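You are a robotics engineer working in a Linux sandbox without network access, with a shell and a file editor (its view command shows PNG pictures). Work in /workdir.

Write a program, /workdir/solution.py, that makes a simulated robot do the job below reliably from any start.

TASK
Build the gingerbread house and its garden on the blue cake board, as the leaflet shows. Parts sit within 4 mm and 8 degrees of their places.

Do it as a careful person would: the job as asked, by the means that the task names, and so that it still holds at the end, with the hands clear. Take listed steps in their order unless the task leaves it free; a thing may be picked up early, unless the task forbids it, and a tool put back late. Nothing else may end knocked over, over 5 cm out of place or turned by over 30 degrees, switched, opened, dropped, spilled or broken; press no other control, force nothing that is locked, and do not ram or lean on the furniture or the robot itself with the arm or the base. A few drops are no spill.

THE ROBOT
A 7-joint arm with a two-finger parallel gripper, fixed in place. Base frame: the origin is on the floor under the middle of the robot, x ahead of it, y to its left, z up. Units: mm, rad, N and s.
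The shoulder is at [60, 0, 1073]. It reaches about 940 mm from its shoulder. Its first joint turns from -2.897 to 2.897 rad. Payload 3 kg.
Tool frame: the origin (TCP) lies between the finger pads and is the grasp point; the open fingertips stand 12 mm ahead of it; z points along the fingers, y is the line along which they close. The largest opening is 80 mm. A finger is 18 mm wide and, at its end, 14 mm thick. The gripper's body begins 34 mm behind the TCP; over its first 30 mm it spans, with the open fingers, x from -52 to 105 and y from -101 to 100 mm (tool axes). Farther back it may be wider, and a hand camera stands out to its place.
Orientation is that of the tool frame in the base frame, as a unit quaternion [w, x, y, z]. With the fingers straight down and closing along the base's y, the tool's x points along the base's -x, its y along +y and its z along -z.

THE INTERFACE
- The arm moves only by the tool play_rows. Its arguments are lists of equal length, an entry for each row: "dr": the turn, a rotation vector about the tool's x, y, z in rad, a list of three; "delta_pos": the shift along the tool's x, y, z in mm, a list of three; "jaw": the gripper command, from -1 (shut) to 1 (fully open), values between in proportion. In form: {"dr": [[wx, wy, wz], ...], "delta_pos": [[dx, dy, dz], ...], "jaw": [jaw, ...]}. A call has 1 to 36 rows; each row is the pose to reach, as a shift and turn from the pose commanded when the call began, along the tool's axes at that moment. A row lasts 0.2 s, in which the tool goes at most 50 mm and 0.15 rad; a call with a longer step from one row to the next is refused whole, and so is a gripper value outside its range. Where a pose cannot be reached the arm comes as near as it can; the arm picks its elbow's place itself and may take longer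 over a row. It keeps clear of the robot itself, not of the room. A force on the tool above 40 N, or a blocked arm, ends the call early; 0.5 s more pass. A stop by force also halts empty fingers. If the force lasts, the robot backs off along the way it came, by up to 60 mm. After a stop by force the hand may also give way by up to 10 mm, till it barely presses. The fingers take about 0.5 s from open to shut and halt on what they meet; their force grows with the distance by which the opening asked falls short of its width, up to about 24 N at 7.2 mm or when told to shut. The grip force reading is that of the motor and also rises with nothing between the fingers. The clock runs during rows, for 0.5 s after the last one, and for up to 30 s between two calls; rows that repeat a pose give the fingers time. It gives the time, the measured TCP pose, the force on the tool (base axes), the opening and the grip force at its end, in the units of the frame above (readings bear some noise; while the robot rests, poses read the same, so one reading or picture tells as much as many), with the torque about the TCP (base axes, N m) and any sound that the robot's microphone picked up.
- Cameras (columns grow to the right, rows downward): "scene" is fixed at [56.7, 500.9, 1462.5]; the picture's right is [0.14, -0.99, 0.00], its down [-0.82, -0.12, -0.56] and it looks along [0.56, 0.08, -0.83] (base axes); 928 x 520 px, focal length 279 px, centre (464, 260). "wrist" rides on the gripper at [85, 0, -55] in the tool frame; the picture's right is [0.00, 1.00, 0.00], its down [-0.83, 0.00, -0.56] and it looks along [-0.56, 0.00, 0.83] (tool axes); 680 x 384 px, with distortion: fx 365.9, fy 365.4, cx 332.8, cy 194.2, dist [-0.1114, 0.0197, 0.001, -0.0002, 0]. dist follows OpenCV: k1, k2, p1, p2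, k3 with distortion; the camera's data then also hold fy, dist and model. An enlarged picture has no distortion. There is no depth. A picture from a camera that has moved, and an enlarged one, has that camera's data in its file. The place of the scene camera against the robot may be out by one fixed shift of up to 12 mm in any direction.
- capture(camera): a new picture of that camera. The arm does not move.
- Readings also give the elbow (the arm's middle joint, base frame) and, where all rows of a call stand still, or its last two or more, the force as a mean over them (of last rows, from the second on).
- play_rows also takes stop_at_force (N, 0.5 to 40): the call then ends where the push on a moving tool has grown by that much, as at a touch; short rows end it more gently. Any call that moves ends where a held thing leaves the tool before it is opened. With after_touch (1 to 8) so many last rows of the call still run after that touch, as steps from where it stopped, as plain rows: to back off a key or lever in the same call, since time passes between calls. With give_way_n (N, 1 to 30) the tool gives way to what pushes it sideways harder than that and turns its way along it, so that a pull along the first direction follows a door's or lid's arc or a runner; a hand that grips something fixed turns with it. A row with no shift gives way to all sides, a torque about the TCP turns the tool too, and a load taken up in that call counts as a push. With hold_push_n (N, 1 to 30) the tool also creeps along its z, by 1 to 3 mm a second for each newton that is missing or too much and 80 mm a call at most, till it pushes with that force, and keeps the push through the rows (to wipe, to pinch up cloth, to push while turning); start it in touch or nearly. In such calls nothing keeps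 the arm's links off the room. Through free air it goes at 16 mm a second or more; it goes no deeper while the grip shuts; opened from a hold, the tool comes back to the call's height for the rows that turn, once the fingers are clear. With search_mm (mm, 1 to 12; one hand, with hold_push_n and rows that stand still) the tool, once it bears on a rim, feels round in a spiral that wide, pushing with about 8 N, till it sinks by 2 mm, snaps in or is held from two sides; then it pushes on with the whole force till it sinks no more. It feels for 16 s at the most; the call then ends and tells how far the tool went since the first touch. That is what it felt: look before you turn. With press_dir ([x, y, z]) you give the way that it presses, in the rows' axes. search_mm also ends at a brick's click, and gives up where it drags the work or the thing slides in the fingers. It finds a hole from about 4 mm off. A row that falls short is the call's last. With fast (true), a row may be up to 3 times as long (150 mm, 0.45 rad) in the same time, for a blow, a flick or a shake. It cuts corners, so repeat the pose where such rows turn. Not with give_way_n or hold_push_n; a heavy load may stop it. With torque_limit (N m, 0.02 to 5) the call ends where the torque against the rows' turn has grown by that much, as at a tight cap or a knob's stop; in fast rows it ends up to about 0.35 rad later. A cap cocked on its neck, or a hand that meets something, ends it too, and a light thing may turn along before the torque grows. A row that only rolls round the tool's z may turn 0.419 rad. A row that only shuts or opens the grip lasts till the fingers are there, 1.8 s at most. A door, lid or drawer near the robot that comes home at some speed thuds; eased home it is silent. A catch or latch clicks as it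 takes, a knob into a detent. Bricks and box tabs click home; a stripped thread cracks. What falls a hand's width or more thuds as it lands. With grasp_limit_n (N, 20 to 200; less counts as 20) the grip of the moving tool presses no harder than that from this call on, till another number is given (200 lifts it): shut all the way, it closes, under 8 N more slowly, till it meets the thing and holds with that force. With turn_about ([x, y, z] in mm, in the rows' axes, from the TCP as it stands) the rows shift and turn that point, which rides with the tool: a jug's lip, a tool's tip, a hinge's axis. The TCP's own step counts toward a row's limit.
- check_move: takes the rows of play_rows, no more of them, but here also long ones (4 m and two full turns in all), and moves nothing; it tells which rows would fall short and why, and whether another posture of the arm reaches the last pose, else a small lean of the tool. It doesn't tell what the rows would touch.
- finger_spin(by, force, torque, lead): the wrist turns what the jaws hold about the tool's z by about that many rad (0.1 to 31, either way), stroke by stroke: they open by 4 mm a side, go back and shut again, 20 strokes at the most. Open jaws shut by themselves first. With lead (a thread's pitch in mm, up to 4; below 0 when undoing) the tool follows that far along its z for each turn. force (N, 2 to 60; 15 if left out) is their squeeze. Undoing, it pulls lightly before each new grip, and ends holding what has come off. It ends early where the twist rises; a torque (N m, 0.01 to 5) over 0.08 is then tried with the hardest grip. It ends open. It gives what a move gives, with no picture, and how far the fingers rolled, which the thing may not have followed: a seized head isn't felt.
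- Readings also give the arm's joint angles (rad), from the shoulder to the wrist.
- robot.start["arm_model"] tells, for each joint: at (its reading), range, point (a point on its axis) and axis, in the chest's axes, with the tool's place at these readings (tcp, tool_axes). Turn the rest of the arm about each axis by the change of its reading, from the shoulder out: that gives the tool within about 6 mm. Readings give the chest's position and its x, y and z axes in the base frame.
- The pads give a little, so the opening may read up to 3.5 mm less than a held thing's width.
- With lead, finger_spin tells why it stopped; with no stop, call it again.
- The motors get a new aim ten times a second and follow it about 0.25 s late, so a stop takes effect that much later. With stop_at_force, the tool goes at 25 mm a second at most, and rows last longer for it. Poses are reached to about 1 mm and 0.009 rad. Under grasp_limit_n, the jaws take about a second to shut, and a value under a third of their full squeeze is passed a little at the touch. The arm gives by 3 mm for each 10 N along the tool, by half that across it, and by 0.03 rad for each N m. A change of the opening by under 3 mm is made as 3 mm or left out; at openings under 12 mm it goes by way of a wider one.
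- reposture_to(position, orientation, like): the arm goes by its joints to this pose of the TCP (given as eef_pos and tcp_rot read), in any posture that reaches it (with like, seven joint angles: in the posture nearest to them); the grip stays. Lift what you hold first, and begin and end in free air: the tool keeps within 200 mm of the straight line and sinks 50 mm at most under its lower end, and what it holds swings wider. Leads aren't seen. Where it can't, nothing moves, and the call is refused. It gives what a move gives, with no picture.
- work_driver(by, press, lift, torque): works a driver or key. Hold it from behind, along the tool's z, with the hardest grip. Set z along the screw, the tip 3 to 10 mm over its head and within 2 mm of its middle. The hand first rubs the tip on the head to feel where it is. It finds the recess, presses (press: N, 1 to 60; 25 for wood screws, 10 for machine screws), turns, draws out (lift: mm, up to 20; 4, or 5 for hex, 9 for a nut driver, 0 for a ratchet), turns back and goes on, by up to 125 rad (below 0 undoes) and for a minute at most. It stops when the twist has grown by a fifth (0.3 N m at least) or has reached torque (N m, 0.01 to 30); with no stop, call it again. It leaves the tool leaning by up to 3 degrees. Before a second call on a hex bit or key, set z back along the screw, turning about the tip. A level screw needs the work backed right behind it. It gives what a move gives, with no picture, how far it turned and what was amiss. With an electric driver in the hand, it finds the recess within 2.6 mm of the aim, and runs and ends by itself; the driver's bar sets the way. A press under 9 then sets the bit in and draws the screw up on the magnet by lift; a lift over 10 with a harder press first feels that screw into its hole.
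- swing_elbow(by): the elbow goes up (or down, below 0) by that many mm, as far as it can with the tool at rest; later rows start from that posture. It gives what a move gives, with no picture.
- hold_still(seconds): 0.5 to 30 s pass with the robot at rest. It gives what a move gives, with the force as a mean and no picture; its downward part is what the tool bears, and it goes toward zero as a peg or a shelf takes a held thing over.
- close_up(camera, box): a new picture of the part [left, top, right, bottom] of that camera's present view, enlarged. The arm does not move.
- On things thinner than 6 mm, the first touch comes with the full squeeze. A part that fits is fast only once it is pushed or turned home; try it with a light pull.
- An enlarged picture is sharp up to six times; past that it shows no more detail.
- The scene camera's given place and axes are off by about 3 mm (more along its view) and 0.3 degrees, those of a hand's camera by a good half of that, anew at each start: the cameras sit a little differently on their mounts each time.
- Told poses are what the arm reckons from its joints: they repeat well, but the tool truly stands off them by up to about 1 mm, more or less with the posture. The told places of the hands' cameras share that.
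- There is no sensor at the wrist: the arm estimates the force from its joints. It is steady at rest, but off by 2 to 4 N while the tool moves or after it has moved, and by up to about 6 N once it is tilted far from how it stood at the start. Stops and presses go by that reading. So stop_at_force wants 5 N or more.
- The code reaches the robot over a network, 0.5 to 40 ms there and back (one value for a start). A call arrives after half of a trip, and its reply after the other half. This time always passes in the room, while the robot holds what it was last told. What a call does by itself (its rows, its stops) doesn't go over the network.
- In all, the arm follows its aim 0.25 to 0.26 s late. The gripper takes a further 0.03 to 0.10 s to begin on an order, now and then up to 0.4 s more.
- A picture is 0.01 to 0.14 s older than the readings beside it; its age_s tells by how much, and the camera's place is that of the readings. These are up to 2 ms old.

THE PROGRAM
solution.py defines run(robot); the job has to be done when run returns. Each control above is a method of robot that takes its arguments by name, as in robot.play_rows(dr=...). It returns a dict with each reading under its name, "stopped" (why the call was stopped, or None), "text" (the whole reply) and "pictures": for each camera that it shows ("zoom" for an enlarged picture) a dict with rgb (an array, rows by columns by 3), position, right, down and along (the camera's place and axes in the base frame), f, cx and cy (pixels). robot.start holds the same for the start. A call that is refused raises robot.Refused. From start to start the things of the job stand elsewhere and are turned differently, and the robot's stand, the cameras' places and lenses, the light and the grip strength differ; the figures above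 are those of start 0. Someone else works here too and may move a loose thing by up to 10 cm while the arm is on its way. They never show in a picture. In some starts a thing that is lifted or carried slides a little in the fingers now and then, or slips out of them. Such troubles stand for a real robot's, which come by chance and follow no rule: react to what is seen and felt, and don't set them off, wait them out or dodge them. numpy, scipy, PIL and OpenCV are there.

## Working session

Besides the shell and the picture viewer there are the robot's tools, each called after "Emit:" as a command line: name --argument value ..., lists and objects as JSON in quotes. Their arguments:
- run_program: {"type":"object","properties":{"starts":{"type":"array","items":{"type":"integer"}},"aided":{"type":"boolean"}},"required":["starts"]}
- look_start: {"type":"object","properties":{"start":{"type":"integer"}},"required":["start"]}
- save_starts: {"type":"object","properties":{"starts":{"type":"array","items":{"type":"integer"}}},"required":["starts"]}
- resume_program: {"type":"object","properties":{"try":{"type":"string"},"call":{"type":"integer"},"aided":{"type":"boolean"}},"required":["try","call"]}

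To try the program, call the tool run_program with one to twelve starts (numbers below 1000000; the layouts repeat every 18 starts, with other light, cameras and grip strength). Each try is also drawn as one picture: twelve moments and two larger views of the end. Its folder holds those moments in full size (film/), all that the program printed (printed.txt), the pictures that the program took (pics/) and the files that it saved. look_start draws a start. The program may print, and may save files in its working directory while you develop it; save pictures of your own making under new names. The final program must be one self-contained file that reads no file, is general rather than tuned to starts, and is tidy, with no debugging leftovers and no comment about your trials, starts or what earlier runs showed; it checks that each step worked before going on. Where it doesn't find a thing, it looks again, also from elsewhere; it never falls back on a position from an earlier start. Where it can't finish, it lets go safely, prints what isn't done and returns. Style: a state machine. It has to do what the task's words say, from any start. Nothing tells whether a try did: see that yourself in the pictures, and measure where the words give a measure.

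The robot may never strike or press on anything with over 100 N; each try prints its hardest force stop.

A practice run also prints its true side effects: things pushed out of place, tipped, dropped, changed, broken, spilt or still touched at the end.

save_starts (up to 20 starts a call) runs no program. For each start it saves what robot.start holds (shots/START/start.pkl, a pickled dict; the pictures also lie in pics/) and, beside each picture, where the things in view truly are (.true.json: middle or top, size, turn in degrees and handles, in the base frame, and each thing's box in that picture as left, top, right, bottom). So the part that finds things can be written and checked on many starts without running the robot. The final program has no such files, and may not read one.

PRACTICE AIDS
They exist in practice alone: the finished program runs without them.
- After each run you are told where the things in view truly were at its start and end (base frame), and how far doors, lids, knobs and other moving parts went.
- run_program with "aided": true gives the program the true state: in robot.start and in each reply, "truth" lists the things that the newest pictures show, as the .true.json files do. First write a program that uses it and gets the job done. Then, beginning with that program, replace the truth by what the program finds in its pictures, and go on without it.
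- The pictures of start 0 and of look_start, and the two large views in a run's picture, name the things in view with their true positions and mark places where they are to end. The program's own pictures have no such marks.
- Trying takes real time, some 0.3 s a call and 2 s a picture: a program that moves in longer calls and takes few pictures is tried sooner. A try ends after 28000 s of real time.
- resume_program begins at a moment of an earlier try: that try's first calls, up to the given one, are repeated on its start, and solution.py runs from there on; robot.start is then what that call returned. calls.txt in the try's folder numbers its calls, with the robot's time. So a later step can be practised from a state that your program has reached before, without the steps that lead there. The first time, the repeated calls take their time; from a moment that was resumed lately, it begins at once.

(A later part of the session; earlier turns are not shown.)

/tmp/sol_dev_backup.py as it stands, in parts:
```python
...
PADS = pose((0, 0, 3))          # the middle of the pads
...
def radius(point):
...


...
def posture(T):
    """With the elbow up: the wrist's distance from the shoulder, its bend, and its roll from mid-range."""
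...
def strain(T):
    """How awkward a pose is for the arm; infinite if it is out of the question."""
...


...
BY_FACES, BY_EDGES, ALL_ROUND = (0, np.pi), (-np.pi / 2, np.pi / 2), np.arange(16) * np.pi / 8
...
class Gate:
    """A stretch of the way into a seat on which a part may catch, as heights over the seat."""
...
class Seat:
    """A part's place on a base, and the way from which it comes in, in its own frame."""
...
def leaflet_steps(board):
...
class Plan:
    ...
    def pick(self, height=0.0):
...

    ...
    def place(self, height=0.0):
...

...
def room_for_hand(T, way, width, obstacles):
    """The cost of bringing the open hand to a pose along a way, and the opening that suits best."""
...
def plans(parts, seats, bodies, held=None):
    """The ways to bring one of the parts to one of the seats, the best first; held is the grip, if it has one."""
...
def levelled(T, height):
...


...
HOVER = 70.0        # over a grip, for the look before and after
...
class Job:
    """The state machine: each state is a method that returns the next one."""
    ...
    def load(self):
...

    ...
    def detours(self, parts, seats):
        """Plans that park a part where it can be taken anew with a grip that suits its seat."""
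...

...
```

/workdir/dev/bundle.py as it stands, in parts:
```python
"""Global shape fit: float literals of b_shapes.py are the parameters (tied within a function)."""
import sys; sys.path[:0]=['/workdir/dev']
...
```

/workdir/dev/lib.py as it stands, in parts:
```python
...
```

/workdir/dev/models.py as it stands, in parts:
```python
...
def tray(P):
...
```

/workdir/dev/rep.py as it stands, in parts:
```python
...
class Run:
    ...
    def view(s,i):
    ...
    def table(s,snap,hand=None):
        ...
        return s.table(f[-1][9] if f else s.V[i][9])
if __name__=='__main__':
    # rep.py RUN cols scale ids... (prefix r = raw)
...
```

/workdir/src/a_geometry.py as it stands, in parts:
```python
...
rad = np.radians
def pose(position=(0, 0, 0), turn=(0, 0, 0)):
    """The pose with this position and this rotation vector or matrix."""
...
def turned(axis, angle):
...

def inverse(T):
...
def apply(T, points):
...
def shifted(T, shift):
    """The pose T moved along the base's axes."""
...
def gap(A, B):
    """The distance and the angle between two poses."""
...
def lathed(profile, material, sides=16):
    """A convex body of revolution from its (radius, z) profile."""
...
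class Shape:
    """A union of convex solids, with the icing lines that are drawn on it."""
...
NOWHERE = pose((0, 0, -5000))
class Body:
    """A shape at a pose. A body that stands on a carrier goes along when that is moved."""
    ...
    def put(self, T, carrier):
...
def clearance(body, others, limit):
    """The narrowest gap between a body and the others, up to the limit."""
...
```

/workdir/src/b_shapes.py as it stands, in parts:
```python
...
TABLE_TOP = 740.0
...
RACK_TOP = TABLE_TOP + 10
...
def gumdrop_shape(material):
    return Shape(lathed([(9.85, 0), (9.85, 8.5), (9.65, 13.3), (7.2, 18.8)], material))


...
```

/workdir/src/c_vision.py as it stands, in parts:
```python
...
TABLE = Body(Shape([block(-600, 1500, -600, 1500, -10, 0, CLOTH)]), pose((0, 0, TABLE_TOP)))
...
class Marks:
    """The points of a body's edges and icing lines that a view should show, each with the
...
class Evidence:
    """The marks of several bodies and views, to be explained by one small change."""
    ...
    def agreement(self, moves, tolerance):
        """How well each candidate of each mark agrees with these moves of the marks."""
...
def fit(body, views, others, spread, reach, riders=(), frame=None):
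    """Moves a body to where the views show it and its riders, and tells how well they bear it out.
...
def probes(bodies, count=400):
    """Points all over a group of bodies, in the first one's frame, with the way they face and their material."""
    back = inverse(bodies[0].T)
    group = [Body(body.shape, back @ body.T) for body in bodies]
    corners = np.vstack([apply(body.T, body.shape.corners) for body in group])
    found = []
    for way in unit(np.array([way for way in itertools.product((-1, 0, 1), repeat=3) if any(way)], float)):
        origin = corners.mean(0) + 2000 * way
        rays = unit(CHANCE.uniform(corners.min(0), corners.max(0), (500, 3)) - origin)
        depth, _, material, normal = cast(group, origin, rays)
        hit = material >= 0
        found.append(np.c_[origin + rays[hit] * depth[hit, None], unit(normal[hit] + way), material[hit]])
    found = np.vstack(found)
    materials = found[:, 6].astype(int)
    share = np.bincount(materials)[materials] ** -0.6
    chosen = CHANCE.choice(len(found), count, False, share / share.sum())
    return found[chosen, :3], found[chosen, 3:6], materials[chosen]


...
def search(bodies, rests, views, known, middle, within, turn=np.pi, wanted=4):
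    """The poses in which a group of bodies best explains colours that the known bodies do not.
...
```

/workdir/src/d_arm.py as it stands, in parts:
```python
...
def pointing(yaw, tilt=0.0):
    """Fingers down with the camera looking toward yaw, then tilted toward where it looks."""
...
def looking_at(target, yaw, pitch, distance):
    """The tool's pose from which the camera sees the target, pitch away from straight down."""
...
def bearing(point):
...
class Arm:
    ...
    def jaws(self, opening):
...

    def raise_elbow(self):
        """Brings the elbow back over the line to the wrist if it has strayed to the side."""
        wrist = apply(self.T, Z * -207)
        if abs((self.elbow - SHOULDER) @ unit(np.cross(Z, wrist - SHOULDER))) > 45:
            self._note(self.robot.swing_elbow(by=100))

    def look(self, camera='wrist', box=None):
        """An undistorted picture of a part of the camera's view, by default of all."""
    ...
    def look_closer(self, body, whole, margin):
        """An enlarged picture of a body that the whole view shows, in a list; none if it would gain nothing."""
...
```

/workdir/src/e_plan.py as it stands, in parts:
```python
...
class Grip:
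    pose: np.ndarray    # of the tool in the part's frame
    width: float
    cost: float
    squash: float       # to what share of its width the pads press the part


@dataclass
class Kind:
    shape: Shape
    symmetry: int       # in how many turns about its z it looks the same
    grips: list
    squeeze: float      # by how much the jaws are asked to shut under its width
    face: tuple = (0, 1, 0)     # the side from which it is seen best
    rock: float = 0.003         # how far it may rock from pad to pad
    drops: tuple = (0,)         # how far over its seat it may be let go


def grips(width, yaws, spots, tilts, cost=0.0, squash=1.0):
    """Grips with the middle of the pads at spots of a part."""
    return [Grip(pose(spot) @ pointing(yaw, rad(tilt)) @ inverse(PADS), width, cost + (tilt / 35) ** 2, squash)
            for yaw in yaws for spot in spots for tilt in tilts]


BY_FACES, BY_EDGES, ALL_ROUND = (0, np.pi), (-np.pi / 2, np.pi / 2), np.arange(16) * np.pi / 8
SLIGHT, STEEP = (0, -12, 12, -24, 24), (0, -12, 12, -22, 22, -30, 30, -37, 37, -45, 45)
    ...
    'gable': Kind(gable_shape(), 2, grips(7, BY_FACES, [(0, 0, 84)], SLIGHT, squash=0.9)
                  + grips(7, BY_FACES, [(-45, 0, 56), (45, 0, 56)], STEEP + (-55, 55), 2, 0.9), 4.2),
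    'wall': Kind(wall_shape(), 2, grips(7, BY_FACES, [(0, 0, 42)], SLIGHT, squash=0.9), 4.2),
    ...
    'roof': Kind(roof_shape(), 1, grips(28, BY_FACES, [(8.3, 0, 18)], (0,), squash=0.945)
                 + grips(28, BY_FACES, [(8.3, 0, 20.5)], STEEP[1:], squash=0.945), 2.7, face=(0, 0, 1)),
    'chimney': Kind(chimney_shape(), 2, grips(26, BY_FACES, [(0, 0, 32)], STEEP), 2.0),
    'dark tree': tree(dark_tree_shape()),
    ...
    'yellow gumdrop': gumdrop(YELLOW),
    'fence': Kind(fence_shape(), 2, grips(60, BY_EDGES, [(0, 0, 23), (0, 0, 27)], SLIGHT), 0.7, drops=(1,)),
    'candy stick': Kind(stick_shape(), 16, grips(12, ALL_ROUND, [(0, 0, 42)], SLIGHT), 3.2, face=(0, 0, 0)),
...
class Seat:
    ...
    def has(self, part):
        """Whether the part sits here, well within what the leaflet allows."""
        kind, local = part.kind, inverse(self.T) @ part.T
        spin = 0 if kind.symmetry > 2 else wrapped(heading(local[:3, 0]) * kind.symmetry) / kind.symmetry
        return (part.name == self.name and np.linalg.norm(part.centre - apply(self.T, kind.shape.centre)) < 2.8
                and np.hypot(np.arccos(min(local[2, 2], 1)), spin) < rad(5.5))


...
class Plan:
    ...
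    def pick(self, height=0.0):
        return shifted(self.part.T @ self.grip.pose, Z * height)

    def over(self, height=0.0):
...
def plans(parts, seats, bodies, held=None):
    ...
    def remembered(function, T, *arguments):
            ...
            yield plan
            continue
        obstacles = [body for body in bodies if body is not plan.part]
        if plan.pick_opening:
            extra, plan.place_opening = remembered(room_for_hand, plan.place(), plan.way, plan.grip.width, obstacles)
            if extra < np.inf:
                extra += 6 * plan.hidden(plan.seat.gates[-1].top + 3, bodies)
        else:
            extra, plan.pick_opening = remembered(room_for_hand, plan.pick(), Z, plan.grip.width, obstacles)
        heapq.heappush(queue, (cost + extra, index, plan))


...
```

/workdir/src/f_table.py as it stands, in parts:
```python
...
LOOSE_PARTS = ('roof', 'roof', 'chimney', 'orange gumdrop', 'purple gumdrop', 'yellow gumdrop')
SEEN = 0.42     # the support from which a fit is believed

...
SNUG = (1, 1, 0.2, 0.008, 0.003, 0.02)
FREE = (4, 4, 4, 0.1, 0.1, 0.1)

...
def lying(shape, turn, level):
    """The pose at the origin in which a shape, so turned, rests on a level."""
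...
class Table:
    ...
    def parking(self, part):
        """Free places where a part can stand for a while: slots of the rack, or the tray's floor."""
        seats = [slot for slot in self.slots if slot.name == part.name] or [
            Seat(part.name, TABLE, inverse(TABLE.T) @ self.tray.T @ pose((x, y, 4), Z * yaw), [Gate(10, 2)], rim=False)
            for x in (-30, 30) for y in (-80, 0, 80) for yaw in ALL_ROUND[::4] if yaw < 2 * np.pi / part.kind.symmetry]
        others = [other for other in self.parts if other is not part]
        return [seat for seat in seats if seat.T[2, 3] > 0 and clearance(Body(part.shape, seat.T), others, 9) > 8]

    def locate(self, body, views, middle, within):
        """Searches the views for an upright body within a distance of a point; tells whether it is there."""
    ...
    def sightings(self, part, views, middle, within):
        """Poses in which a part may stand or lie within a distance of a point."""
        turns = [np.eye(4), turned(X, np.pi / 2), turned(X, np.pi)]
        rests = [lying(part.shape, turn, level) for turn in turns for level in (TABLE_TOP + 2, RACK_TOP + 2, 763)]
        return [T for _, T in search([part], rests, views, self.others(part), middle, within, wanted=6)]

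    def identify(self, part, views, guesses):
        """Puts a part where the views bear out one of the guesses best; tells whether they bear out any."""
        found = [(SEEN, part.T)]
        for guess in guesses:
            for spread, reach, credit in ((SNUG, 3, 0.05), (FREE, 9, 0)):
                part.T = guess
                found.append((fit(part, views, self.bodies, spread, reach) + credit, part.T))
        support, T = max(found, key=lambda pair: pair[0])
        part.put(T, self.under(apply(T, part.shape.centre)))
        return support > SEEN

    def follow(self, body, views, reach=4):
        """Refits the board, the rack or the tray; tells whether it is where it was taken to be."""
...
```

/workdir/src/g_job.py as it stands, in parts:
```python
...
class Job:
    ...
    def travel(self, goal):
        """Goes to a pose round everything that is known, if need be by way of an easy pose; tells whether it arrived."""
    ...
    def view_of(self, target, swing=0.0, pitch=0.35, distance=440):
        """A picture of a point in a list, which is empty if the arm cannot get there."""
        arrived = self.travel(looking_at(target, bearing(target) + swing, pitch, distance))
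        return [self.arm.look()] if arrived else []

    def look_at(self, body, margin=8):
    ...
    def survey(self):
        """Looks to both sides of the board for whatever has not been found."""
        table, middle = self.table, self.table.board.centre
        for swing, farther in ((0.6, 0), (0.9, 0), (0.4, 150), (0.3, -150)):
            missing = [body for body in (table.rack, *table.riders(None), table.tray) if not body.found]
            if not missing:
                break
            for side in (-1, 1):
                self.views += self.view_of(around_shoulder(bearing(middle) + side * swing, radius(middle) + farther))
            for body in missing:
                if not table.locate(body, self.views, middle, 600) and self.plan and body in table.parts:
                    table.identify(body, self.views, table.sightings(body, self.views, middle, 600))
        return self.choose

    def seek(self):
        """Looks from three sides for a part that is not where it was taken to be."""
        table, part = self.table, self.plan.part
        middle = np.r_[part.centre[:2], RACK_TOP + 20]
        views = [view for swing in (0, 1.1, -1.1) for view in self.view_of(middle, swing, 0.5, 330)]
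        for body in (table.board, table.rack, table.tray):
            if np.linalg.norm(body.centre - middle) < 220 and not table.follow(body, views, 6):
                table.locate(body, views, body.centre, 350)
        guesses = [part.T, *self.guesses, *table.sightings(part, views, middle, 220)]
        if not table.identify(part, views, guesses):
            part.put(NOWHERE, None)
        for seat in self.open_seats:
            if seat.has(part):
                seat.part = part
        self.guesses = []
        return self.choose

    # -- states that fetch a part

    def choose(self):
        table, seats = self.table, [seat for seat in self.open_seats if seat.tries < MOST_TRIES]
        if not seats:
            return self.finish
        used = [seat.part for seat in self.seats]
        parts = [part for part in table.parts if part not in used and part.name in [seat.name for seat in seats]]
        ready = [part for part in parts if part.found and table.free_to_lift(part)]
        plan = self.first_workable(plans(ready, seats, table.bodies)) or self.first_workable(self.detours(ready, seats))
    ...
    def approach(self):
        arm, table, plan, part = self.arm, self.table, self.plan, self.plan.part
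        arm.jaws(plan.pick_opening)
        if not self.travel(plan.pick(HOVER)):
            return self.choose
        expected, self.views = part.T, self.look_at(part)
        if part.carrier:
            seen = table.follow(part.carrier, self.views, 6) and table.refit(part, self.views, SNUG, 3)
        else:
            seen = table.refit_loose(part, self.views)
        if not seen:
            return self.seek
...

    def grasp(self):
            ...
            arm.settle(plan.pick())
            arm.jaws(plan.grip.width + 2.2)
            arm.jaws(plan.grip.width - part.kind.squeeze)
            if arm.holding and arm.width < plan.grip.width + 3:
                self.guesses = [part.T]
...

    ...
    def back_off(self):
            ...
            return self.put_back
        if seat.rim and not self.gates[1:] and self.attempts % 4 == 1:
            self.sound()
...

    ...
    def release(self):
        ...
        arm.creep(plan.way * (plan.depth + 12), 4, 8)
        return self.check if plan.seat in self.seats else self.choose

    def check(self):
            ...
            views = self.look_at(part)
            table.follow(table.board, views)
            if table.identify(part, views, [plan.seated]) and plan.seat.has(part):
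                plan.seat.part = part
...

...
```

```bash
cd /workdir/dev; cat > dry.py <<'E'
"""dry.py first last starts... : offline plans for steps first..last"""
from rep import *
SRC={**{s:'025_start%d'%s for s in (0,4,6,8,9,10,14,15)},**{s:'024_start%d'%s for s in (1,2,3,5,7)},**{s:'027_start%d'%s for s in (11,12,13,16,17)}}
def first_table(s):
    f=f'/workdir/data/snap_{s}.pkl'
    if not os.path.exists(f):
        L=pickle.load(open(f'/workdir/runs/{SRC[s]}/log.pkl','rb')); S=[e for e in L if e[0]=='state' and e[1] in('choose','_exp')]
        pickle.dump(S[0][3]['snap'],open(f,'wb'))
    return Run.table(None,pickle.load(open(f,'rb')))
def descr(p):
    pk,pl=p.pick(),p.place()
    return '%s t%.0f/%.0f z%.0f s%.0f/%.0f b%.1f/%.1f o%.0f/%.0f%s'%(p.part.name[:3],np.degrees(np.arccos(-pk[2,2])),np.degrees(np.arccos(-pl[2,2])),apply(p.grip.pose@PADS,[0,0,0])[2],max(posture(pk)[0],posture(p.pick(HOVER))[0]),posture(pl)[0],posture(pk)[1],posture(pl)[1],p.pick_opening-p.grip.width,p.place_opening-p.grip.width,' d%d'%p.drop if p.drop else '')
def ok(p): return strain(p.pick(HOVER))<np.inf and strain(p.place(HOVER))<np.inf
if __name__=='__main__':
  a,b=int(sys.argv[1]),int(sys.argv[2])
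  for s in map(int,sys.argv[3:] or range(18)):
    t=first_table(s); steps=leaflet_steps(t.board); out=[]; t0=time.time(); used=[]
    for k,step in enumerate(steps[:b+1]):
        while any(not x.part for x in step):
            seats=[x for x in step if not x.part]; parts=[p for p in t.parts if p not in used and p.name in [x.name for x in seats]]
            p=None
            if k>=a:
                p=next((p for p in plans(parts,seats,t.bodies) if ok(p)),None); out.append(descr(p) if p else 'NONE %s r%s'%(parts[0].name,[round(radius(q.centre)) for q in parts]))
            part,seat=(p.part,p.seat) if p else (parts[0],[x for x in seats if x.name==parts[0].name][0])
            part.put(p.seated if p else seat.T,t.board); seat.part=part; used.append(part)
    print(s,'%.0fs'%(time.time()-t0),' | '.join(out),flush=True)
E
(python3 dry.py 0 4 0 1 2 3 4 5 6 7 8 > /tmp/d1.txt &  python3 dry.py 0 4 9 10 11 12 13 14 15 16 17 > /tmp/d2.txt; wait); cat /tmp/d1.txt /tmp/d2.txt | sed -e 's/ o14\/14//g' -e 's/ | wal[^|]*|[^|]*|/ |/'
```

```text
0 1s gab t0/0 z84 s573/433 b0.7/0.5 | gab t0/0 z84 s639/515 b0.9/0.6 | doo t12/12 z33 s406/383 b0.5/0.1 | roo t12/26 z20 s503/456 b0.4/0.7 | roo t0/38 z18 s477/550 b0.4/1.1 | chi t12/12 z32 s300/487 b0.3/0.8
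1 1s gab t0/0 z84 s643/575 b0.9/0.7 | gab t12/12 z84 s693/665 b1.0/1.0 | doo t12/12 z33 s472/519 b0.7/0.3 | roo t22/16 z20 s666/638 b0.8/1.0 | roo t30/8 z20 s693/612 b0.8/0.8 | chi t0/0 z32 s435/617 b0.3/0.9
2 1s gab t0/0 z84 s551/474 b0.7/0.6 | gab t0/0 z84 s615/559 b0.8/0.7 | doo t12/12 z33 s379/420 b0.5/0.1 | roo t12/26 z20 s598/531 b0.6/0.8 | roo t12/26 z20 s652/537 b0.7/0.9 | chi t0/0 z32 s451/516 b0.4/0.7
3 1s gab t0/nan z84 s561/453 b0.7/0.5 | gab t0/nan z84 s625/537 b0.8/0.7 | doo t12/12 z33 s390/400 b0.5/0.1 | roo t12/26 z20 s628/499 b0.6/0.8 | roo t12/26 z20 s583/527 b0.6/0.9 | chi t0/nan z32 s467/495 b0.4/0.7
4 1s gab t0/0 z84 s605/414 b0.8/0.5 | gab t12/12 z84 s649/498 b0.8/0.6 | doo t12/12 z33 s436/361 b0.6/-0.0 | roo t12/26 z20 s603/471 b0.6/0.8 | roo tnan/38 z18 s574/494 b0.6/1.0 | chi tnan/0 z32 s453/456 b0.4/0.6
5 1s gab t0/0 z84 s551/472 b0.7/0.6 | gab t0/0 z84 s615/554 b0.8/0.7 | doo t12/12 z33 s380/419 b0.5/0.1 | roo t12/26 z20 s634/561 b0.7/1.0 | roo t12/26 z20 s585/500 b0.6/0.7 | chi t0/0 z32 s525/513 b0.5/0.7
6 1s gab t24/24 z84 s675/538 b0.9/0.8 | NONE gable r[852] | doo t12/12 z33 s528/484 b0.8/0.2 | roo t12/26 z20 s642/583 b0.7/0.9 | roo t22/16 z20 s670/601 b0.8/0.9 | chi t0/0 z32 s562/581 b0.6/0.8
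7 1s gab t0/0 z84 s556/457 b0.7/0.5 | gab t0/0 z84 s621/540 b0.8/0.7 | doo t12/12 z33 s384/404 b0.5/0.1 | roo t12/26 z20 s612/533 b0.6/0.9 | roo t12/26 z20 s659/500 b0.7/0.8 | chi t0/0 z32 s500/498 b0.5/0.7
8 1s gab t0/0 z84 s588/465 b0.8/0.5 | gab t0/0 z84 s651/381 b0.9/0.4 | doo t12/12 z33 s417/537 b0.6/0.8 | roo t12/26 z20 s619/443 b0.6/0.8 | roo t0/38 z18 s594/458 b0.7/0.9 | chi t0/0 z32 s509/423 b0.5/0.6
9 1s gab t0/0 z84 s536/466 b0.7/0.5 | gab t0/0 z84 s598/549 b0.8/0.7 | doo t12/12 z33 s366/414 b0.5/0.1 | roo t12/26 z20 s617/553 b0.6/1.0 | roo t12/26 z20 s611/497 b0.6/0.7 | chi t12/12 z32 s387/518 b0.4/0.8
10 1s gab t12/12 z84 s685/550 b1.0/0.4 | gab t37/37 z56 s716/456 b1.0/-0.4 | doo t12/12 z33 s529/595 b0.8/0.7 | roo t30/8 z20 s710/507 b1.0/0.5 | NONE roof r[863] | chi t0/0 z32 s706/586 b1.1/0.8
11 1s gab t0/0 z84 s645/536 b0.9/0.7 | gab t24/24 z84 s688/636 b1.0/1.0 | doo t12/12 z33 s474/481 b0.7/0.2 | roo t30/8 z20 s693/593 b0.9/0.8 | NONE roof r[844] | chi t12/12 z32 s665/585 b0.8/0.9
12 1s gab t0/0 z84 s658/508 b0.9/0.6 | gab t24/24 z84 s684/583 b0.8/0.8 | doo t12/12 z33 s488/454 b0.7/0.2 | roo t12/26 z20 s616/540 b0.6/0.8 | roo t0/38 z18 s595/609 b0.7/1.2 | chi t0/0 z32 s537/549 b0.6/0.8
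13 1s gab t0/0 z84 s536/453 b0.7/0.5 | gab t0/0 z84 s598/537 b0.8/0.7 | doo t12/12 z33 s366/400 b0.5/0.1 | roo t12/26 z20 s612/531 b0.6/0.9 | roo t22/16 z20 s652/491 b0.6/0.7 | chi t0/0 z32 s591/495 b0.7/0.7
14 1s gab t0/0 z84 s637/516 b0.9/0.6 | gab t24/24 z84 s668/610 b0.8/1.3 | doo t12/12 z33 s465/528 b0.6/0.6 | roo t12/26 z20 s639/667 b0.7/1.5 | roo t30/8 z20 s597/436 b0.7/0.3 | chi t0/0 z32 s498/515 b0.5/0.7
15 1s gab t24/24 z84 s669/548 b0.8/0.8 | gab t30/30 z56 s714/638 b1.0/1.0 | doo t12/12 z33 s533/496 b0.8/0.2 | roo t12/26 z20 s646/592 b0.8/0.9 | roo t22/16 z20 s670/614 b0.8/0.9 | chi t0/0 z32 s517/593 b0.5/0.9
16 1s gab t0/0 z84 s643/547 b0.9/0.7 | gab t24/24 z84 s675/632 b0.9/0.9 | doo t12/12 z33 s471/491 b0.7/0.2 | roo t12/26 z20 s620/597 b0.7/0.9 | roo t12/26 z20 s656/612 b0.7/1.0 | chi t0/0 z32 s437/589 b0.4/0.8
17 1s gab t0/0 z84 s625/537 b0.8/0.7 | gab t24/24 z84 s661/634 b0.8/1.0 | doo t12/12 z33 s453/481 b0.6/0.2 | roo t12/26 z20 s624/609 b0.7/1.0 | roo t12/26 z20 s661/580 b0.8/0.9 | chi t0/0 z32 s564/578 b0.6/0.8/workdir/dev/dry.py:12: RuntimeWarning: invalid value encountered in arccos
  return '%s t%.0f/%.0f z%.0f s%.0f/%.0f b%.1f/%.1f o%.0f/%.0f%s'%(p.part.name[:3],np.degrees(np.arccos(-pk[2,2])),np.degrees(np.arccos(-pl[2,2])),apply(p.grip.pose@PADS,[0,0,0])[2],max(posture(pk)[0],posture(p.pick(HOVER))[0]),posture(pl)[0],posture(pk)[1],posture(pl)[1],p.pick_opening-p.grip.width,p.place_opening-p.grip.width,' d%d'%p.drop if p.drop else '')
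/workdir/dev/dry.py:12: RuntimeWarning: invalid value encountered in arccos
  return '%s t%.0f/%.0f z%.0f s%.0f/%.0f b%.1f/%.1f o%.0f/%.0f%s'%(p.part.name[:3],np.degrees(np.arccos(-pk[2,2])),np.degrees(np.arccos(-pl[2,2])),apply(p.grip.pose@PADS,[0,0,0])[2],max(posture(pk)[0],posture(p.pick(HOVER))[0]),posture(pl)[0],posture(pk)[1],posture(pl)[1],p.pick_opening-p.grip.width,p.place_opening-p.grip.width,' d%d'%p.drop if p.drop else '')
```

```bash
cd /workdir; for f in runs/0{0,1,2}*/trace.txt; do n=$(grep -c "^APPROACH" $f); [ $n -ge 1 ] && awk -v f=$(dirname $f | cut -d/ -f2) -v n=$n '/^APPROACH/{k++; p=$5" "$6} /^LOST/{s=s" LOST#"k"("p")@"$3} /^SEEK/{if(last ~ /^(APPROACH|GRASP)/) s=s" moved#"k"("p")"} /MOVED/{split($0,a,"MOVED \\["); split(a[2],b,"[ |]"); d=sqrt(b[1]^2+b[2]^2+b[3]^2); if(d>2.5) s=s" slid#"k"("p")"int(d)} /^[A-Z_]+ @/{last=$1} END{print f,"n="n,s}' $f; done | sed -e 's/ grip//g' | tail -40
```

```text
012_start3 n=1 
013_start3 n=5 
014_start3 n=3 
015_start1 n=5 
015_start2 n=4 
015_start3 n=3 
017_start1 n=2 
017_start2 n=5 
017_start3 n=12 
020_start1 n=13  slid#4(wall)12 slid#7(roof)4 slid#11(pale tree)3 slid#11(pale tree)4
020_start2 n=1  LOST#1(gable)@t77
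020_start3 n=13 
020_start5 n=5 
021_start1 n=12  moved#6(roof)
021_start2 n=18  slid#5(door)4 moved#16(fence) moved#17(fence) moved#18(fence)
021_start3 n=17  moved#16(fence) moved#17(fence)
021_start5 n=20  moved#13(purple gumdrop) moved#16(purple gumdrop) moved#17(purple gumdrop) moved#18(purple gumdrop) moved#19(purple gumdrop) moved#20(purple gumdrop)
021_start7 n=17  moved#16(fence) moved#17(fence)
023_start1 n=2 
023_start2 n=2 
023_start3 n=2 
023_start5 n=2 
025_start0 n=17  moved#16(fence)
025_start10 n=2  LOST#2(gable)@t118
025_start14 n=16  moved#14(orange gumdrop)
025_start15 n=21  LOST#5(wall)@t326
025_start4 n=20  moved#18(candy stick)
025_start6 n=1 
025_start8 n=23  moved#17(fence) moved#19(fence) moved#20(fence) moved#21(fence) moved#22(fence) moved#23(fence)
025_start9 n=15  moved#15(orange gumdrop)grep: runs/00*/trace.txt: No such file or directory
bash: [: -ge: unary operator expected
```

```bash
cd /workdir/dev; cat > gum.py <<'E'
from rep import *
cases=[]
for run in ('025_start0','025_start4','025_start15','025_start9','025_start14'):
    r=Run(run)
    for e in r.F:
        if 'gumdrop' in e[1] and len(e[3])==2 and e[4]>0.7 and r.V[e[3][0]][8] in('grasp','check'):
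            t=r.table(e[9]); p=t.bodies[e[2]]; v=r.view(e[3][1])
            T=levelled(p.T,754 if p.T[2,3]>750 else 744)
            cases.append((v,T,[b for b in t.bodies if b is not p and b.found and np.linalg.norm(b.centre-p.centre)<b.shape.radius+60],p.shape.materials[0],r.V[e[3][0]][8]))
    del r
print(len(cases))
def score(prof,show=False):
    out=[]
    for v,T,others,mat,st in cases:
        b=Body(Shape(lathed(prof,mat)),T)
        fit(b,[v],others,(1,1,0.3,0.002,0.002,1e-6),2.5)
        m=Marks(v,b,others,2); ev=Evidence([m]); a=ev.agreement(np.zeros(len(m)),0.25).max(1)
        best=ev.agreement(np.zeros(len(m)),0.8).argmax(1); off=m.offsets[np.arange(len(m)),best]*m.outward
        good=(ev.agreement(np.zeros(len(m)),0.8).max(1)>0.3)&(m.outward!=0)
        out.append((a.sum()/(m.weights.sum()+5),m.points[good,2],off[good]))
    z=np.concatenate([o[1] for o in out]); off=np.concatenate([o[2] for o in out])
    print('%.3f'%np.mean([o[0] for o in out]),prof,' '.join('%g:%.2f(%d)'%(k,np.median(off[(z>=k)&(z<k+2.5)]),((z>=k)&(z<k+2.5)).sum()) for k in np.arange(0,23,2.5) if ((z>=k)&(z<k+2.5)).any()))
for prof in ([(9.85,0),(9.85,8.5),(9.65,13.3),(7.2,18.8)],[(9.85,0),(9.85,8.5),(9.4,13.3),(7.2,18.2),(3.5,21)],[(9.7,0),(9.7,10),(8.8,15),(6.5,19),(3,21.5)],[(9.7,0),(9.7,12),(8.8,16),(6.5,19.5),(3,21.6)],[(9.7,0),(9.7,10),(8.8,14.5),(6.5,18),(3,20)]): score(prof)
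E
python3 gum.py
```

```text
22
0.276 [(9.85, 0), (9.85, 8.5), (9.65, 13.3), (7.2, 18.8)] 0:0.21(282) 2.5:0.18(89) 5:0.12(97) 7.5:0.17(373) 10:0.09(120) 12.5:0.16(604) 15:0.20(121) 17.5:0.21(420)
0.233 [(9.85, 0), (9.85, 8.5), (9.4, 13.3), (7.2, 18.2), (3.5, 21)] 0:0.22(286) 2.5:0.18(83) 5:0.13(108) 7.5:0.17(400) 10:0.22(107) 12.5:0.31(584) 15:0.25(151) 17.5:0.30(589) 20:0.13(43)
0.202 [(9.7, 0), (9.7, 10), (8.8, 15), (6.5, 19), (3, 21.5)] 0:0.27(296) 2.5:0.28(66) 5:0.22(94) 7.5:0.22(119) 10:0.31(479) 12.5:0.39(106) 15:0.29(624) 17.5:0.40(487) 20:0.02(43)
0.259 [(9.7, 0), (9.7, 12), (8.8, 16), (6.5, 19.5), (3, 21.6)] 0:0.16(272) 2.5:0.27(82) 5:0.26(89) 7.5:0.22(119) 10:0.24(513) 12.5:0.16(137) 15:0.15(788) 17.5:0.27(496) 20:-0.04(39)
0.188 [(9.7, 0), (9.7, 10), (8.8, 14.5), (6.5, 18), (3, 20)] 0:0.30(292) 2.5:0.24(66) 5:0.22(103) 7.5:0.19(121) 10:0.34(548) 12.5:0.31(727) 15:0.38(156) 17.5:0.47(337) 20:0.45(11)
```

```bash
cd /workdir/dev; sed -i '$d' gum.py; cat >> gum.py <<'E'
for prof in ([(10,0),(10,8.5),(9.8,13.3),(7.35,19)],[(10,0),(10,12),(9.1,16),(6.7,19.6),(3,21.6)],[(10,0),(10,12.5),(8.9,16.7),(6.3,20),(2.7,21.8)],[(10,0),(10,12),(9.2,15.8),(7.07,19.07),(3.8,21.2)],[(10,0),(10,13),(8.3,17.8),(4.5,21.2)]): score(prof)
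E
python3 gum.py
```

```text
22
0.320 [(10, 0), (10, 8.5), (9.8, 13.3), (7.35, 19)] 0:0.09(291) 2.5:0.04(87) 5:-0.02(98) 7.5:0.04(397) 10:-0.05(120) 12.5:0.05(626) 15:0.07(117) 17.5:0.06(463)
0.308 [(10, 0), (10, 12), (9.1, 16), (6.7, 19.6), (3, 21.6)] 0:0.02(292) 2.5:0.05(89) 5:-0.00(107) 7.5:-0.07(120) 10:-0.02(528) 12.5:-0.12(137) 15:-0.13(857) 17.5:0.05(545) 20:-0.10(43)
0.289 [(10, 0), (10, 12.5), (8.9, 16.7), (6.3, 20), (2.7, 21.8)] 0:-0.01(285) 2.5:0.03(89) 5:-0.01(89) 7.5:-0.10(130) 10:-0.15(99) 12.5:-0.04(532) 15:-0.12(1065) 17.5:0.12(23) 20:0.11(214)
0.308 [(10, 0), (10, 12), (9.2, 15.8), (7.07, 19.07), (3.8, 21.2)] 0:0.06(293) 2.5:0.04(93) 5:-0.02(111) 7.5:-0.07(120) 10:-0.02(496) 12.5:-0.14(141) 15:-0.14(835) 17.5:0.06(574) 20:-0.07(40)
0.317 [(10, 0), (10, 13), (8.3, 17.8), (4.5, 21.2)] 0:-0.06(297) 2.5:0.05(76) 5:-0.01(96) 7.5:-0.10(133) 10:-0.17(114) 12.5:-0.06(559) 15:-0.11(127) 17.5:-0.02(852) 20:-0.16(55)
```

```bash
cd /workdir; rm -rf src_bak1; cp -r src src_bak4; python3 - <<'E'
def sub(p,a,b,n=1):
    p='src/'+p; s=open(p).read(); assert s.count(a)>=1,(p,a); assert n is None or s.count(a)==n,(p,a,s.count(a)); open(p,'w').write(s.replace(a,b))
sub('b_shapes.py','lathed([(9.85, 0), (9.85, 8.5), (9.65, 13.3), (7.2, 18.8)], material)','lathed([(10, 0), (10, 13), (8.3, 17.8), (4.5, 21.1)], material)')
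sub('d_arm.py','''    def raise_elbow(self):''','''    def home_jaws(self):
        """The jaws step by whole millimetres from where they stand; from their end stop they come to exact openings."""
        for opening in (74, 77.7, 80):
            self.jaws(opening)

    def raise_elbow(self):''')
sub('e_plan.py','''    squash: float       # to what share of its width the pads press the part
''','''    squash: float       # to what share of its width the pads press the part
    lean: float         # by which the closing jaws tip the part in its slot, to reach one that is far off

    @property
    def span(self):
        """What the open jaws have to take in."""
        return self.width + 200 * abs(self.lean)
''')
sub('e_plan.py','''    drops: tuple = (0,)         # how far over its seat it may be let go
''','''    drops: tuple = (0,)         # how far over its seat it may be let go
    brittle: bool = False
''')
sub('e_plan.py','''def grips(width, yaws, spots, tilts, cost=0.0, squash=1.0):
    """Grips with the middle of the pads at spots of a part."""
    return [Grip(pose(spot) @ pointing(yaw, rad(tilt)) @ inverse(PADS), width, cost + (tilt / 35) ** 2, squash)
            for yaw in yaws for spot in spots for tilt in tilts]
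''','''def grips(width, yaws, spots, tilts, cost=0.0, squash=1.0, leans=(0,)):
    """Grips with the middle of the pads at spots of a part; tilts and leans are in degrees."""
    return [Grip(pose(spot) @ pointing(yaw, rad(tilt)) @ inverse(PADS), width,
                 cost + (tilt / 35) ** 2 + abs(lean) / 8, squash, rad(lean))
            for yaw, spot, tilt, lean in itertools.product(yaws, spots, tilts, leans)]
''')
sub('e_plan.py','''                  + grips(7, BY_FACES, [(-45, 0, 56), (45, 0, 56)], STEEP + (-55, 55), 2, 0.9), 4.2),''',
'''                  + grips(7, BY_FACES, [(0, 0, 84)], SLIGHT, 2.5, 0.9, (-7, 7, -12, 12))
                  + grips(7, BY_FACES, [(-45, 0, 56), (45, 0, 56)], STEEP, 6, 0.9), 4.2),''')
sub('e_plan.py','''                 + grips(28, BY_FACES, [(8.3, 0, 20.5)], STEEP[1:], squash=0.945), 2.7, face=(0, 0, 1)),''',
'''                 + grips(28, BY_FACES, [(8.3, 0, 20.5)], STEEP[1:], squash=0.945)
                 + grips(27, BY_EDGES, [(8.3, 0, 20.5)], STEEP, 3.5, 0.93), 2.7, face=(0, 0, 1)),''')
sub('e_plan.py',"SLIGHT), 0.7, drops=(1,)),","SLIGHT), 0.7, drops=(1,), brittle=True),")
sub('e_plan.py','''        return shifted(self.part.T @ self.grip.pose, Z * height)
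''','''        lean = self.grip.lean
        tipped = pose(Z * (4.5 + 3.5 * abs(lean)), X * lean) @ pose(Z * -4.5)
        return shifted(self.part.T @ tipped @ self.grip.pose, Z * height)
''')
sub('e_plan.py','remembered(room_for_hand, plan.pick(), Z, plan.grip.width, obstacles)','remembered(room_for_hand, plan.pick(), Z, plan.grip.span, obstacles)')
sub('e_plan.py','apply(self.T, kind.shape.centre)) < 2.8','apply(self.T, kind.shape.centre)) < 3.2')
sub('f_table.py','''        turns = [np.eye(4), turned(X, np.pi / 2), turned(X, np.pi)]
        rests = [lying(part.shape, turn, level) for turn in turns for level in (TABLE_TOP + 2, RACK_TOP + 2, 763)]
        return [T for _, T in search([part], rests, views, self.others(part), middle, within, wanted=6)]
''','''        found = []
        for angles in ((0,), (np.pi / 2, np.pi)):
            rests = [lying(part.shape, turned(X, angle), level) for angle in angles for level in RESTING_LEVELS]
            found += [T for _, T in search([part], rests, views, self.others(part), middle, within, wanted=3)]
        return found
''')
sub('f_table.py','''SEEN = 0.42 ''','''RESTING_LEVELS = (TABLE_TOP + 2, RACK_TOP + 2, RACK_TOP + 12)
SEEN = 0.42 ''')
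sub('f_table.py','''        """Puts a part where the views bear out one of the guesses best; tells whether they bear out any."""
        found = [(SEEN, part.T)]
        for guess in guesses:
            for spread, reach, credit in ((SNUG, 3, 0.05), (FREE, 9, 0)):
                part.T = guess
                found.append((fit(part, views, self.bodies, spread, reach) + credit, part.T))
''','''        """Puts a part where the views bear out one of the guesses best; tells whether they bear out any.

        A pose that keeps to its guess, and one that is upright, get the benefit of the doubt."""
        found = [(SEEN, part.T)]
        for guess in guesses:
            for spread, reach, credit in ((SNUG, 3, 0.07), (SHIFTED, 7, 0.04), (FREE, 9, 0)):
                part.T = guess
                support = fit(part, views, self.bodies, spread, reach)
                found.append((support + credit - 0.06 * (part.T[2, 2] < 0.7), part.T))
''')
sub('f_table.py','''FREE = (4''','''SHIFTED = (4, 4, 2, 0.003, 0.003, 0.1)
FREE = (4''')
sub('g_job.py','''        """A picture of a point in a list, which is empty if the arm cannot get there."""
        arrived = self.travel(looking_at(target, bearing(target) + swing, pitch, distance))
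        return [self.arm.look()] if arrived else []
''','''        """A picture of a point in a list, if need be from nearer the robot; it is empty if the arm cannot get there."""
        for ease in (0, 0.25, 0.5):
            if self.travel(looking_at(target, bearing(target) + swing * (1 - ease), pitch + ease, distance)):
                return [self.arm.look()]
        return []
''')
sub('g_job.py','''                if not table.locate(body, self.views, middle, 600) and self.plan and body in table.parts:
                    table.identify(body, self.views, table.sightings(body, self.views, middle, 600))
''','''                if self.plan and body in table.parts:
                    guesses = [seat.T for seat in table.parking(body) if seat.base is table.rack]
                    table.identify(body, self.views, guesses + table.sightings(body, self.views, middle, 600))
                else:
                    table.locate(body, self.views, middle, 600)
''')
sub('g_job.py','''        guesses = [part.T, *self.guesses, *table.sightings(part, views, middle, 220)]
        if not table.identify(part, views, guesses):
            part.put(NOWHERE, None)
        for seat in self.open_seats:
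''','''        guesses = [part.T, *self.guesses, *table.sightings(part, views, middle, 220)]
        if table.identify(part, views, guesses):
            return self.examine
        part.put(NOWHERE, None)
        self.guesses = []
        return self.choose

    def examine(self):
        """Looks closely at how the part that was sought stands or lies."""
        table, part = self.table, self.plan.part
        middle, views = part.centre, []
        for swing in (-0.9, 0.9):
            for whole in self.view_of(middle, swing, 0.65, 260):
                views += self.arm.look_closer(part, whole, 20) or [whole]
        guesses = [part.T, *(T for T in self.guesses if gap(T, part.T)[0] < 40)]
        table.identify(part, views, guesses + table.sightings(part, views, middle, part.shape.radius + 30))
        for seat in self.open_seats:
''')
sub('g_job.py','''        arm.jaws(plan.pick_opening)
        if not self.travel(plan.pick(HOVER)):''','''        if part.kind.brittle:
            arm.home_jaws()
        arm.jaws(plan.pick_opening)
        if not self.travel(plan.pick(HOVER)):''')
sub('g_job.py','arm.jaws(plan.grip.width + 2.2)','arm.jaws(plan.grip.width + 3)')
sub('g_job.py','if arm.holding and arm.width < plan.grip.width + 3:','if arm.holding and arm.width < plan.grip.width + 2.4:')
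sub('g_job.py',"if seat.rim and not self.gates[1:] and self.attempts % 4 == 1:","if seat.rim and not self.gates[1:] and self.attempts % 4 == 1 and not self.load.kind.brittle:")
sub('g_job.py',"        return self.check if plan.seat in self.seats else self.choose\n","        return self.check\n")
sub('g_job.py',"            table.follow(table.board, views)\n            if table.identify","            if part.carrier:\n                table.follow(part.carrier, views)\n            if table.identify")
E
cd dev; sed -i "s/np.arccos(-pk\[2,2\])/np.arccos(min(1,-pk[2,2]))/; s/np.arccos(-pl\[2,2\])/np.arccos(min(1,-pl[2,2]))/; s/' d%d'%p.drop if p.drop else ''/(' d%d'%p.drop if p.drop else '')+(' L%.0f'%np.degrees(p.grip.lean) if p.grip.lean else '')+' w%g'%p.grip.width/" dry.py; python3 dry.py 0 4 1 6 10 11 12 15 | sed -e 's/ o14\/14//g' -e 's/ | wal[^|]*|[^|]*|[^|]*|/ |/'
```

```text
1 1s gab t0/0 z84 s643/575 b0.9/0.7 w7 | gab t12/12 z84 s693/665 b1.0/1.0 w7 | roo t22/16 z20 s666/638 b0.8/1.0 w28 | roo t30/8 z20 s693/612 b0.8/0.8 w28 | chi t0/0 z32 s435/617 b0.3/0.9 w26
6 1s gab t24/24 z84 s675/538 b0.9/0.8 w7 | gab t27/24 z84 s689/621 b0.7/0.9 o56/14 L12 w7 | roo t12/26 z20 s642/583 b0.7/0.9 w28 | roo t22/16 z20 s670/601 b0.8/0.9 w28 | chi t0/0 z32 s562/581 b0.6/0.8 w26
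10 1s gab t12/12 z84 s685/550 b1.0/0.4 w7 | gab t17/12 z84 s700/546 b0.8/0.4 o56/14 L12 w7 | roo t30/8 z20 s710/507 b1.0/0.5 w28 | NONE roof r[863] | chi t0/0 z32 s706/586 b1.1/0.8 w26
11 1s gab t0/0 z84 s645/536 b0.9/0.7 w7 | gab t24/24 z84 s688/636 b1.0/1.0 w7 | roo t30/8 z20 s693/593 b0.9/0.8 w28 | NONE roof r[844] | chi t12/12 z32 s665/585 b0.8/0.9 w26
12 1s gab t0/0 z84 s658/508 b0.9/0.6 w7 | gab t24/24 z84 s684/583 b0.8/0.8 w7 | roo t12/26 z20 s616/540 b0.6/0.8 w28 | roo t0/38 z18 s595/609 b0.7/1.2 w28 | chi t0/0 z32 s537/549 b0.6/0.8 w26
15 1s gab t24/24 z84 s669/548 b0.8/0.8 w7 | gab t27/24 z84 s690/631 b0.7/0.9 o56/14 L12 w7 | roo t12/26 z20 s646/592 b0.8/0.9 w28 | roo t22/16 z20 s670/614 b0.8/0.9 w28 | chi t0/0 z32 s517/593 b0.5/0.9 w26
```

```bash
cd /workdir/dev; python3 - <<'E'
from dry import *
for s in (10,11):
    t=first_table(s); steps=leaflet_steps(t.board)
    roof=max([p for p in t.parts if p.name=='roof'],key=lambda p:radius(p.centre))
    print(s,rT(roof.T),rT(t.leaflet.T))
    for g in roof.kind.grips:
        p=Plan(roof,steps[3][0],g,0,0); q=Plan(roof,steps[3][1],g,0,0)
        if posture(p.pick())[0]<730:
            print('  w',g.width,rT(g.pose@inverse(pointing(0)))[3:],'pick',np.round(posture(p.pick()),1),'hov %.0f'%posture(p.pick(HOVER))[0],np.round(room_for_hand(p.pick(),Z,g.width,t.others(roof)),1),'place',[ (np.round(posture(x.place()),1).tolist(),round(x.place()[2,2],2)) for x in (p,q)])
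E
```

```text
10 [893.5, 225.5, 746.4, 0.0, 0.0, -45.9] [737.9, 579.6, 740.0, -0.0, -0.0, -42.7]
  w 27 [17.3, 17.3, -88.8] pick [729.7   0.9  -3. ] hov 720 [ 0. 41.] place [([776.0, 2.0, 2.4], np.float64(-0.73)), ([449.6, -0.5, -1.2], np.float64(-0.73))]
  w 27 [23.5, 23.5, -87.8] pick [ 7.157e+02  6.000e-01 -3.000e+00] hov 704 [ 0. 41.] place [([769.9, 2.0, 2.4], np.float64(-0.68)), ([459.1, -0.7, -1.3], np.float64(-0.68))]
  w 27 [29.0, 29.0, -86.6] pick [ 7.066e+02  5.000e-01 -3.100e+00] hov 692 [ 0. 41.] place [([763.5, 2.0, 2.4], np.float64(-0.63)), ([470.3, -0.8, -1.4], np.float64(-0.63))]
  w 27 [35.2, 35.2, -84.9] pick [6.995e+02 4.000e-01 3.000e+00] hov 683 [ 0. 41.] place [([755.1, 1.9, 2.4], np.float64(-0.56)), ([486.6, 0.9, 0.7], np.float64(-0.56))]
  w 27 [17.3, -17.3, 88.8] pick [7.297e+02 9.000e-01 2.000e-01] hov 720 [ 0. 41.] place [([776.0, 2.0, -0.8], np.float64(-0.73)), ([449.6, -0.5, 2.0], np.float64(-0.73))]
  w 27 [23.5, -23.5, 87.8] pick [7.157e+02 6.000e-01 1.000e-01] hov 704 [ 0. 41.] place [([769.9, 2.0, -0.8], np.float64(-0.68)), ([459.1, -0.7, 1.8], np.float64(-0.68))]
  w 27 [29.0, -29.0, 86.6] pick [7.066e+02 5.000e-01 0.000e+00] hov 692 [ 0. 41.] place [([763.5, 2.0, -0.8], np.float64(-0.63)), ([470.3, -0.8, 1.7], np.float64(-0.63))]
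  w 27 [35.2, -35.2, 84.9] pick [ 6.995e+02  4.000e-01 -1.000e-01] hov 683 [inf  0.] place [([755.1, 1.9, -0.8], np.float64(-0.56)), ([486.6, 0.9, -2.4], np.float64(-0.56))]
11 [875.3, 218.9, 747.1, 0.0, -0.0, -46.4] [688.3, 560.2, 740.0, -0.0, -0.0, -44.3]
  w 28 [0.0, -30.0, 0.0] pick [729.1   1.    2.1] hov 719 [inf  0.] place [([593.4, 0.8, 2.0], np.float64(-0.99)), ([571.3, 0.7, -0.7], np.float64(-0.99))]
  w 28 [0.0, -37.0, 0.0] pick [724.6   1.    2.2] hov 713 [inf  0.] place [([587.4, 0.8, 2.1], np.float64(-1.0)), ([572.1, 0.7, -0.8], np.float64(-1.0))]
  w 28 [0.0, -45.0, 0.0] pick [721.3   1.    2.2] hov 709 [inf  0.] place [([581.8, 0.7, 2.2], np.float64(-0.99)), ([574.4, 0.8, -1.0], np.float64(-0.99))]
  w 28 [-46.6, 0.0, 173.9] pick [729.1   1.   -1.1] hov 719 [ 0. 42.] place [([593.4, 0.8, -1.1], np.float64(-0.99)), ([571.3, 0.7, 2.4], np.float64(-0.99))]
  w 28 [-57.1, 0.0, 170.7] pick [724.6   1.   -1. ] hov 713 [ 0. 42.] place [([587.4, 0.8, -1.0], np.float64(-1.0)), ([572.1, 0.7, 2.3], np.float64(-1.0))]
  w 28 [-68.9, 0.0, 166.3] pick [721.3   1.   -0.9] hov 709 [ 0. 42.] place [([581.8, 0.7, -0.9], np.float64(-0.99)), ([574.4, 0.8, 2.2], np.float64(-0.99))]
  w 27 [17.3, 17.3, -88.8] pick [ 7.104e+02  7.000e-01 -3.000e+00] hov 700 [ 0. 41.] place [([555.4, 0.8, 3.1], np.float64(-0.73)), ([664.3, 1.5, 1.2], np.float64(-0.73))]
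  w 27 [23.5, 23.5, -87.8] pick [ 6.965e+02  5.000e-01 -3.100e+00] hov 684 [ 0.1 41. ] place [([533.3, 0.8, 3.0], np.float64(-0.68)), ([695.5, 1.7, 1.2], np.float64(-0.68))]
  w 27 [29.0, 29.0, -86.6] pick [6.874e+02 4.000e-01 3.100e+00] hov 673 [inf  0.] place [([517.0, -0.7, -1.4], np.float64(-0.63)), ([722.3, 2.0, 1.2], np.float64(-0.63))]
  w 27 [35.2, 35.2, -84.9] pick [6.805e+02 4.000e-01 3.000e+00] hov 664 [inf  0.] place [([502.3, -0.8, -1.5], np.float64(-0.56)), ([752.0, 2.2, 1.2], np.float64(-0.56))]
  w 27 [17.3, -17.3, 88.8] pick [7.104e+02 7.000e-01 2.000e-01] hov 700 [inf  0.] place [([555.4, 0.8, -0.0], np.float64(-0.73)), ([664.3, 1.5, -1.9], np.float64(-0.73))]
  w 27 [23.5, -23.5, 87.8] pick [6.965e+02 5.000e-01 1.000e-01] hov 684 [inf  0.] place [([533.3, 0.8, -0.1], np.float64(-0.68)), ([695.5, 1.7, -1.9], np.float64(-0.68))]
  w 27 [29.0, -29.0, 86.6] pick [ 6.874e+02  4.000e-01 -0.000e+00] hov 673 [inf  0.] place [([517.0, -0.7, 1.8], np.float64(-0.63)), ([722.3, 2.0, -2.0], np.float64(-0.63))]
  w 27 [35.2, -35.2, 84.9] pick [ 6.805e+02  4.000e-01 -2.000e-01] hov 664 [inf  0.] place [([502.3, -0.8, 1.7], np.float64(-0.56)), ([752.0, 2.2, -1.9], np.float64(-0.56))]
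```

```bash
cd /workdir; cat > dev/sub.py <<'E'
def sub(p,a,b,n=1):
    p='/workdir/src/'+p; s=open(p).read(); assert s.count(a)>=1,(p,a); assert n is None or s.count(a)==n,(p,a,s.count(a)); open(p,'w').write(s.replace(a,b))
E
cd dev; python3 - <<'E'
from sub import sub
sub('f_table.py','''        seats = [slot for slot in self.slots if slot.name == part.name] or [
            Seat(part.name, TABLE, inverse(TABLE.T) @ self.tray.T @ pose((x, y, 4), Z * yaw), [Gate(10, 2)], rim=False)
            for x in (-30, 30) for y in (-80, 0, 80) for yaw in ALL_ROUND[::4] if yaw < 2 * np.pi / part.kind.symmetry]
        others = [other for other in self.parts if other is not part]
        return [seat for seat in seats if seat.T[2, 3] > 0 and clearance(Body(part.shape, seat.T), others, 9) > 8]
''','''        spots = [pose((x, y, 4), Z * yaw) for x in (-55, -30, 30, 55) for y in (-100, -70, -35, 0, 35, 70, 100)
                 for yaw in ALL_ROUND[::4] if yaw < 2 * np.pi / part.kind.symmetry]
        seats = [slot for slot in self.slots if slot.name == part.name] or [
            Seat(part.name, TABLE, inverse(TABLE.T) @ self.tray.T @ spot, [Gate(10, 2)], rim=False)
            for spot in spots if (np.abs(apply(spot, part.shape.corners)[:, :2]) < (99, 143)).all()]
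        others = [other for other in self.parts if other is not part]
        free = [seat for seat in seats if seat.T[2, 3] > 0 and clearance(Body(part.shape, seat.T), others, 13) > 12]
        return sorted(free, key=lambda seat: abs(radius(seat.T[:3, 3]) - 550))
''')
E
python3 - <<'E'
s=open('dry.py').read()
s=s.replace("""                p=next((p for p in plans(parts,seats,t.bodies) if ok(p)),None); out""","""                p=next((p for p in plans(parts,seats,t.bodies) if ok(p)),None)
                if not p:
                    class J:
                        table=t
                        def first_workable(s,c): return next((p for p in c if ok(p)),None)
                    q=J().first_workable(Job.detours(J(),parts,seats))
                    if q:
                        out.append('PARK '+descr(q)+' at %s'%rT(inverse(t.tray.T)@q.seated)); q.part.put(q.seated,None); continue
                out""")
open('dry.py','w').write(s)
E
python3 dry.py 3 4 10 11 | sed -e 's/ o14\/14//g' ; (python3 dry.py 5 9 0 1 2 3 4 5 6 7 8 > /tmp/d1.txt &  python3 dry.py 5 9 9 10 11 12 13 14 15 16 17 > /tmp/d2.txt; wait); cat /tmp/d1.txt /tmp/d2.txt | sed -e 's/ o14\/14//g' -e 's/ w[0-9.]*//g' -e 's/ z51//g' -e 's/ b[0-9.-]*\// b/g' -e 's/ | can.*//' -e 's/\(t[0-9]*\)\/[0-9]*/\1/g'
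```

```text
10 0s roo t30/8 z20 s710/507 b1.0/0.5 w28 | PARK roo t30/30 z20 s716/536 b0.6/-0.3 w27 at [55.0, 70.0, 4.0, 0.0, 0.0, 180.0] | roo t30/8 z20 s570/668 b0.6/1.1 w28 | chi t0/0 z32 s706/586 b1.1/0.8 w26
11 0s roo t30/8 z20 s693/593 b0.9/0.8 w28 | NONE roof r[844] | chi t12/12 z32 s665/585 b0.8/0.9 w26
Still running in the background as job /tmp/bash_jobs.1000/2e4b44810ecc (pid 7527).
```

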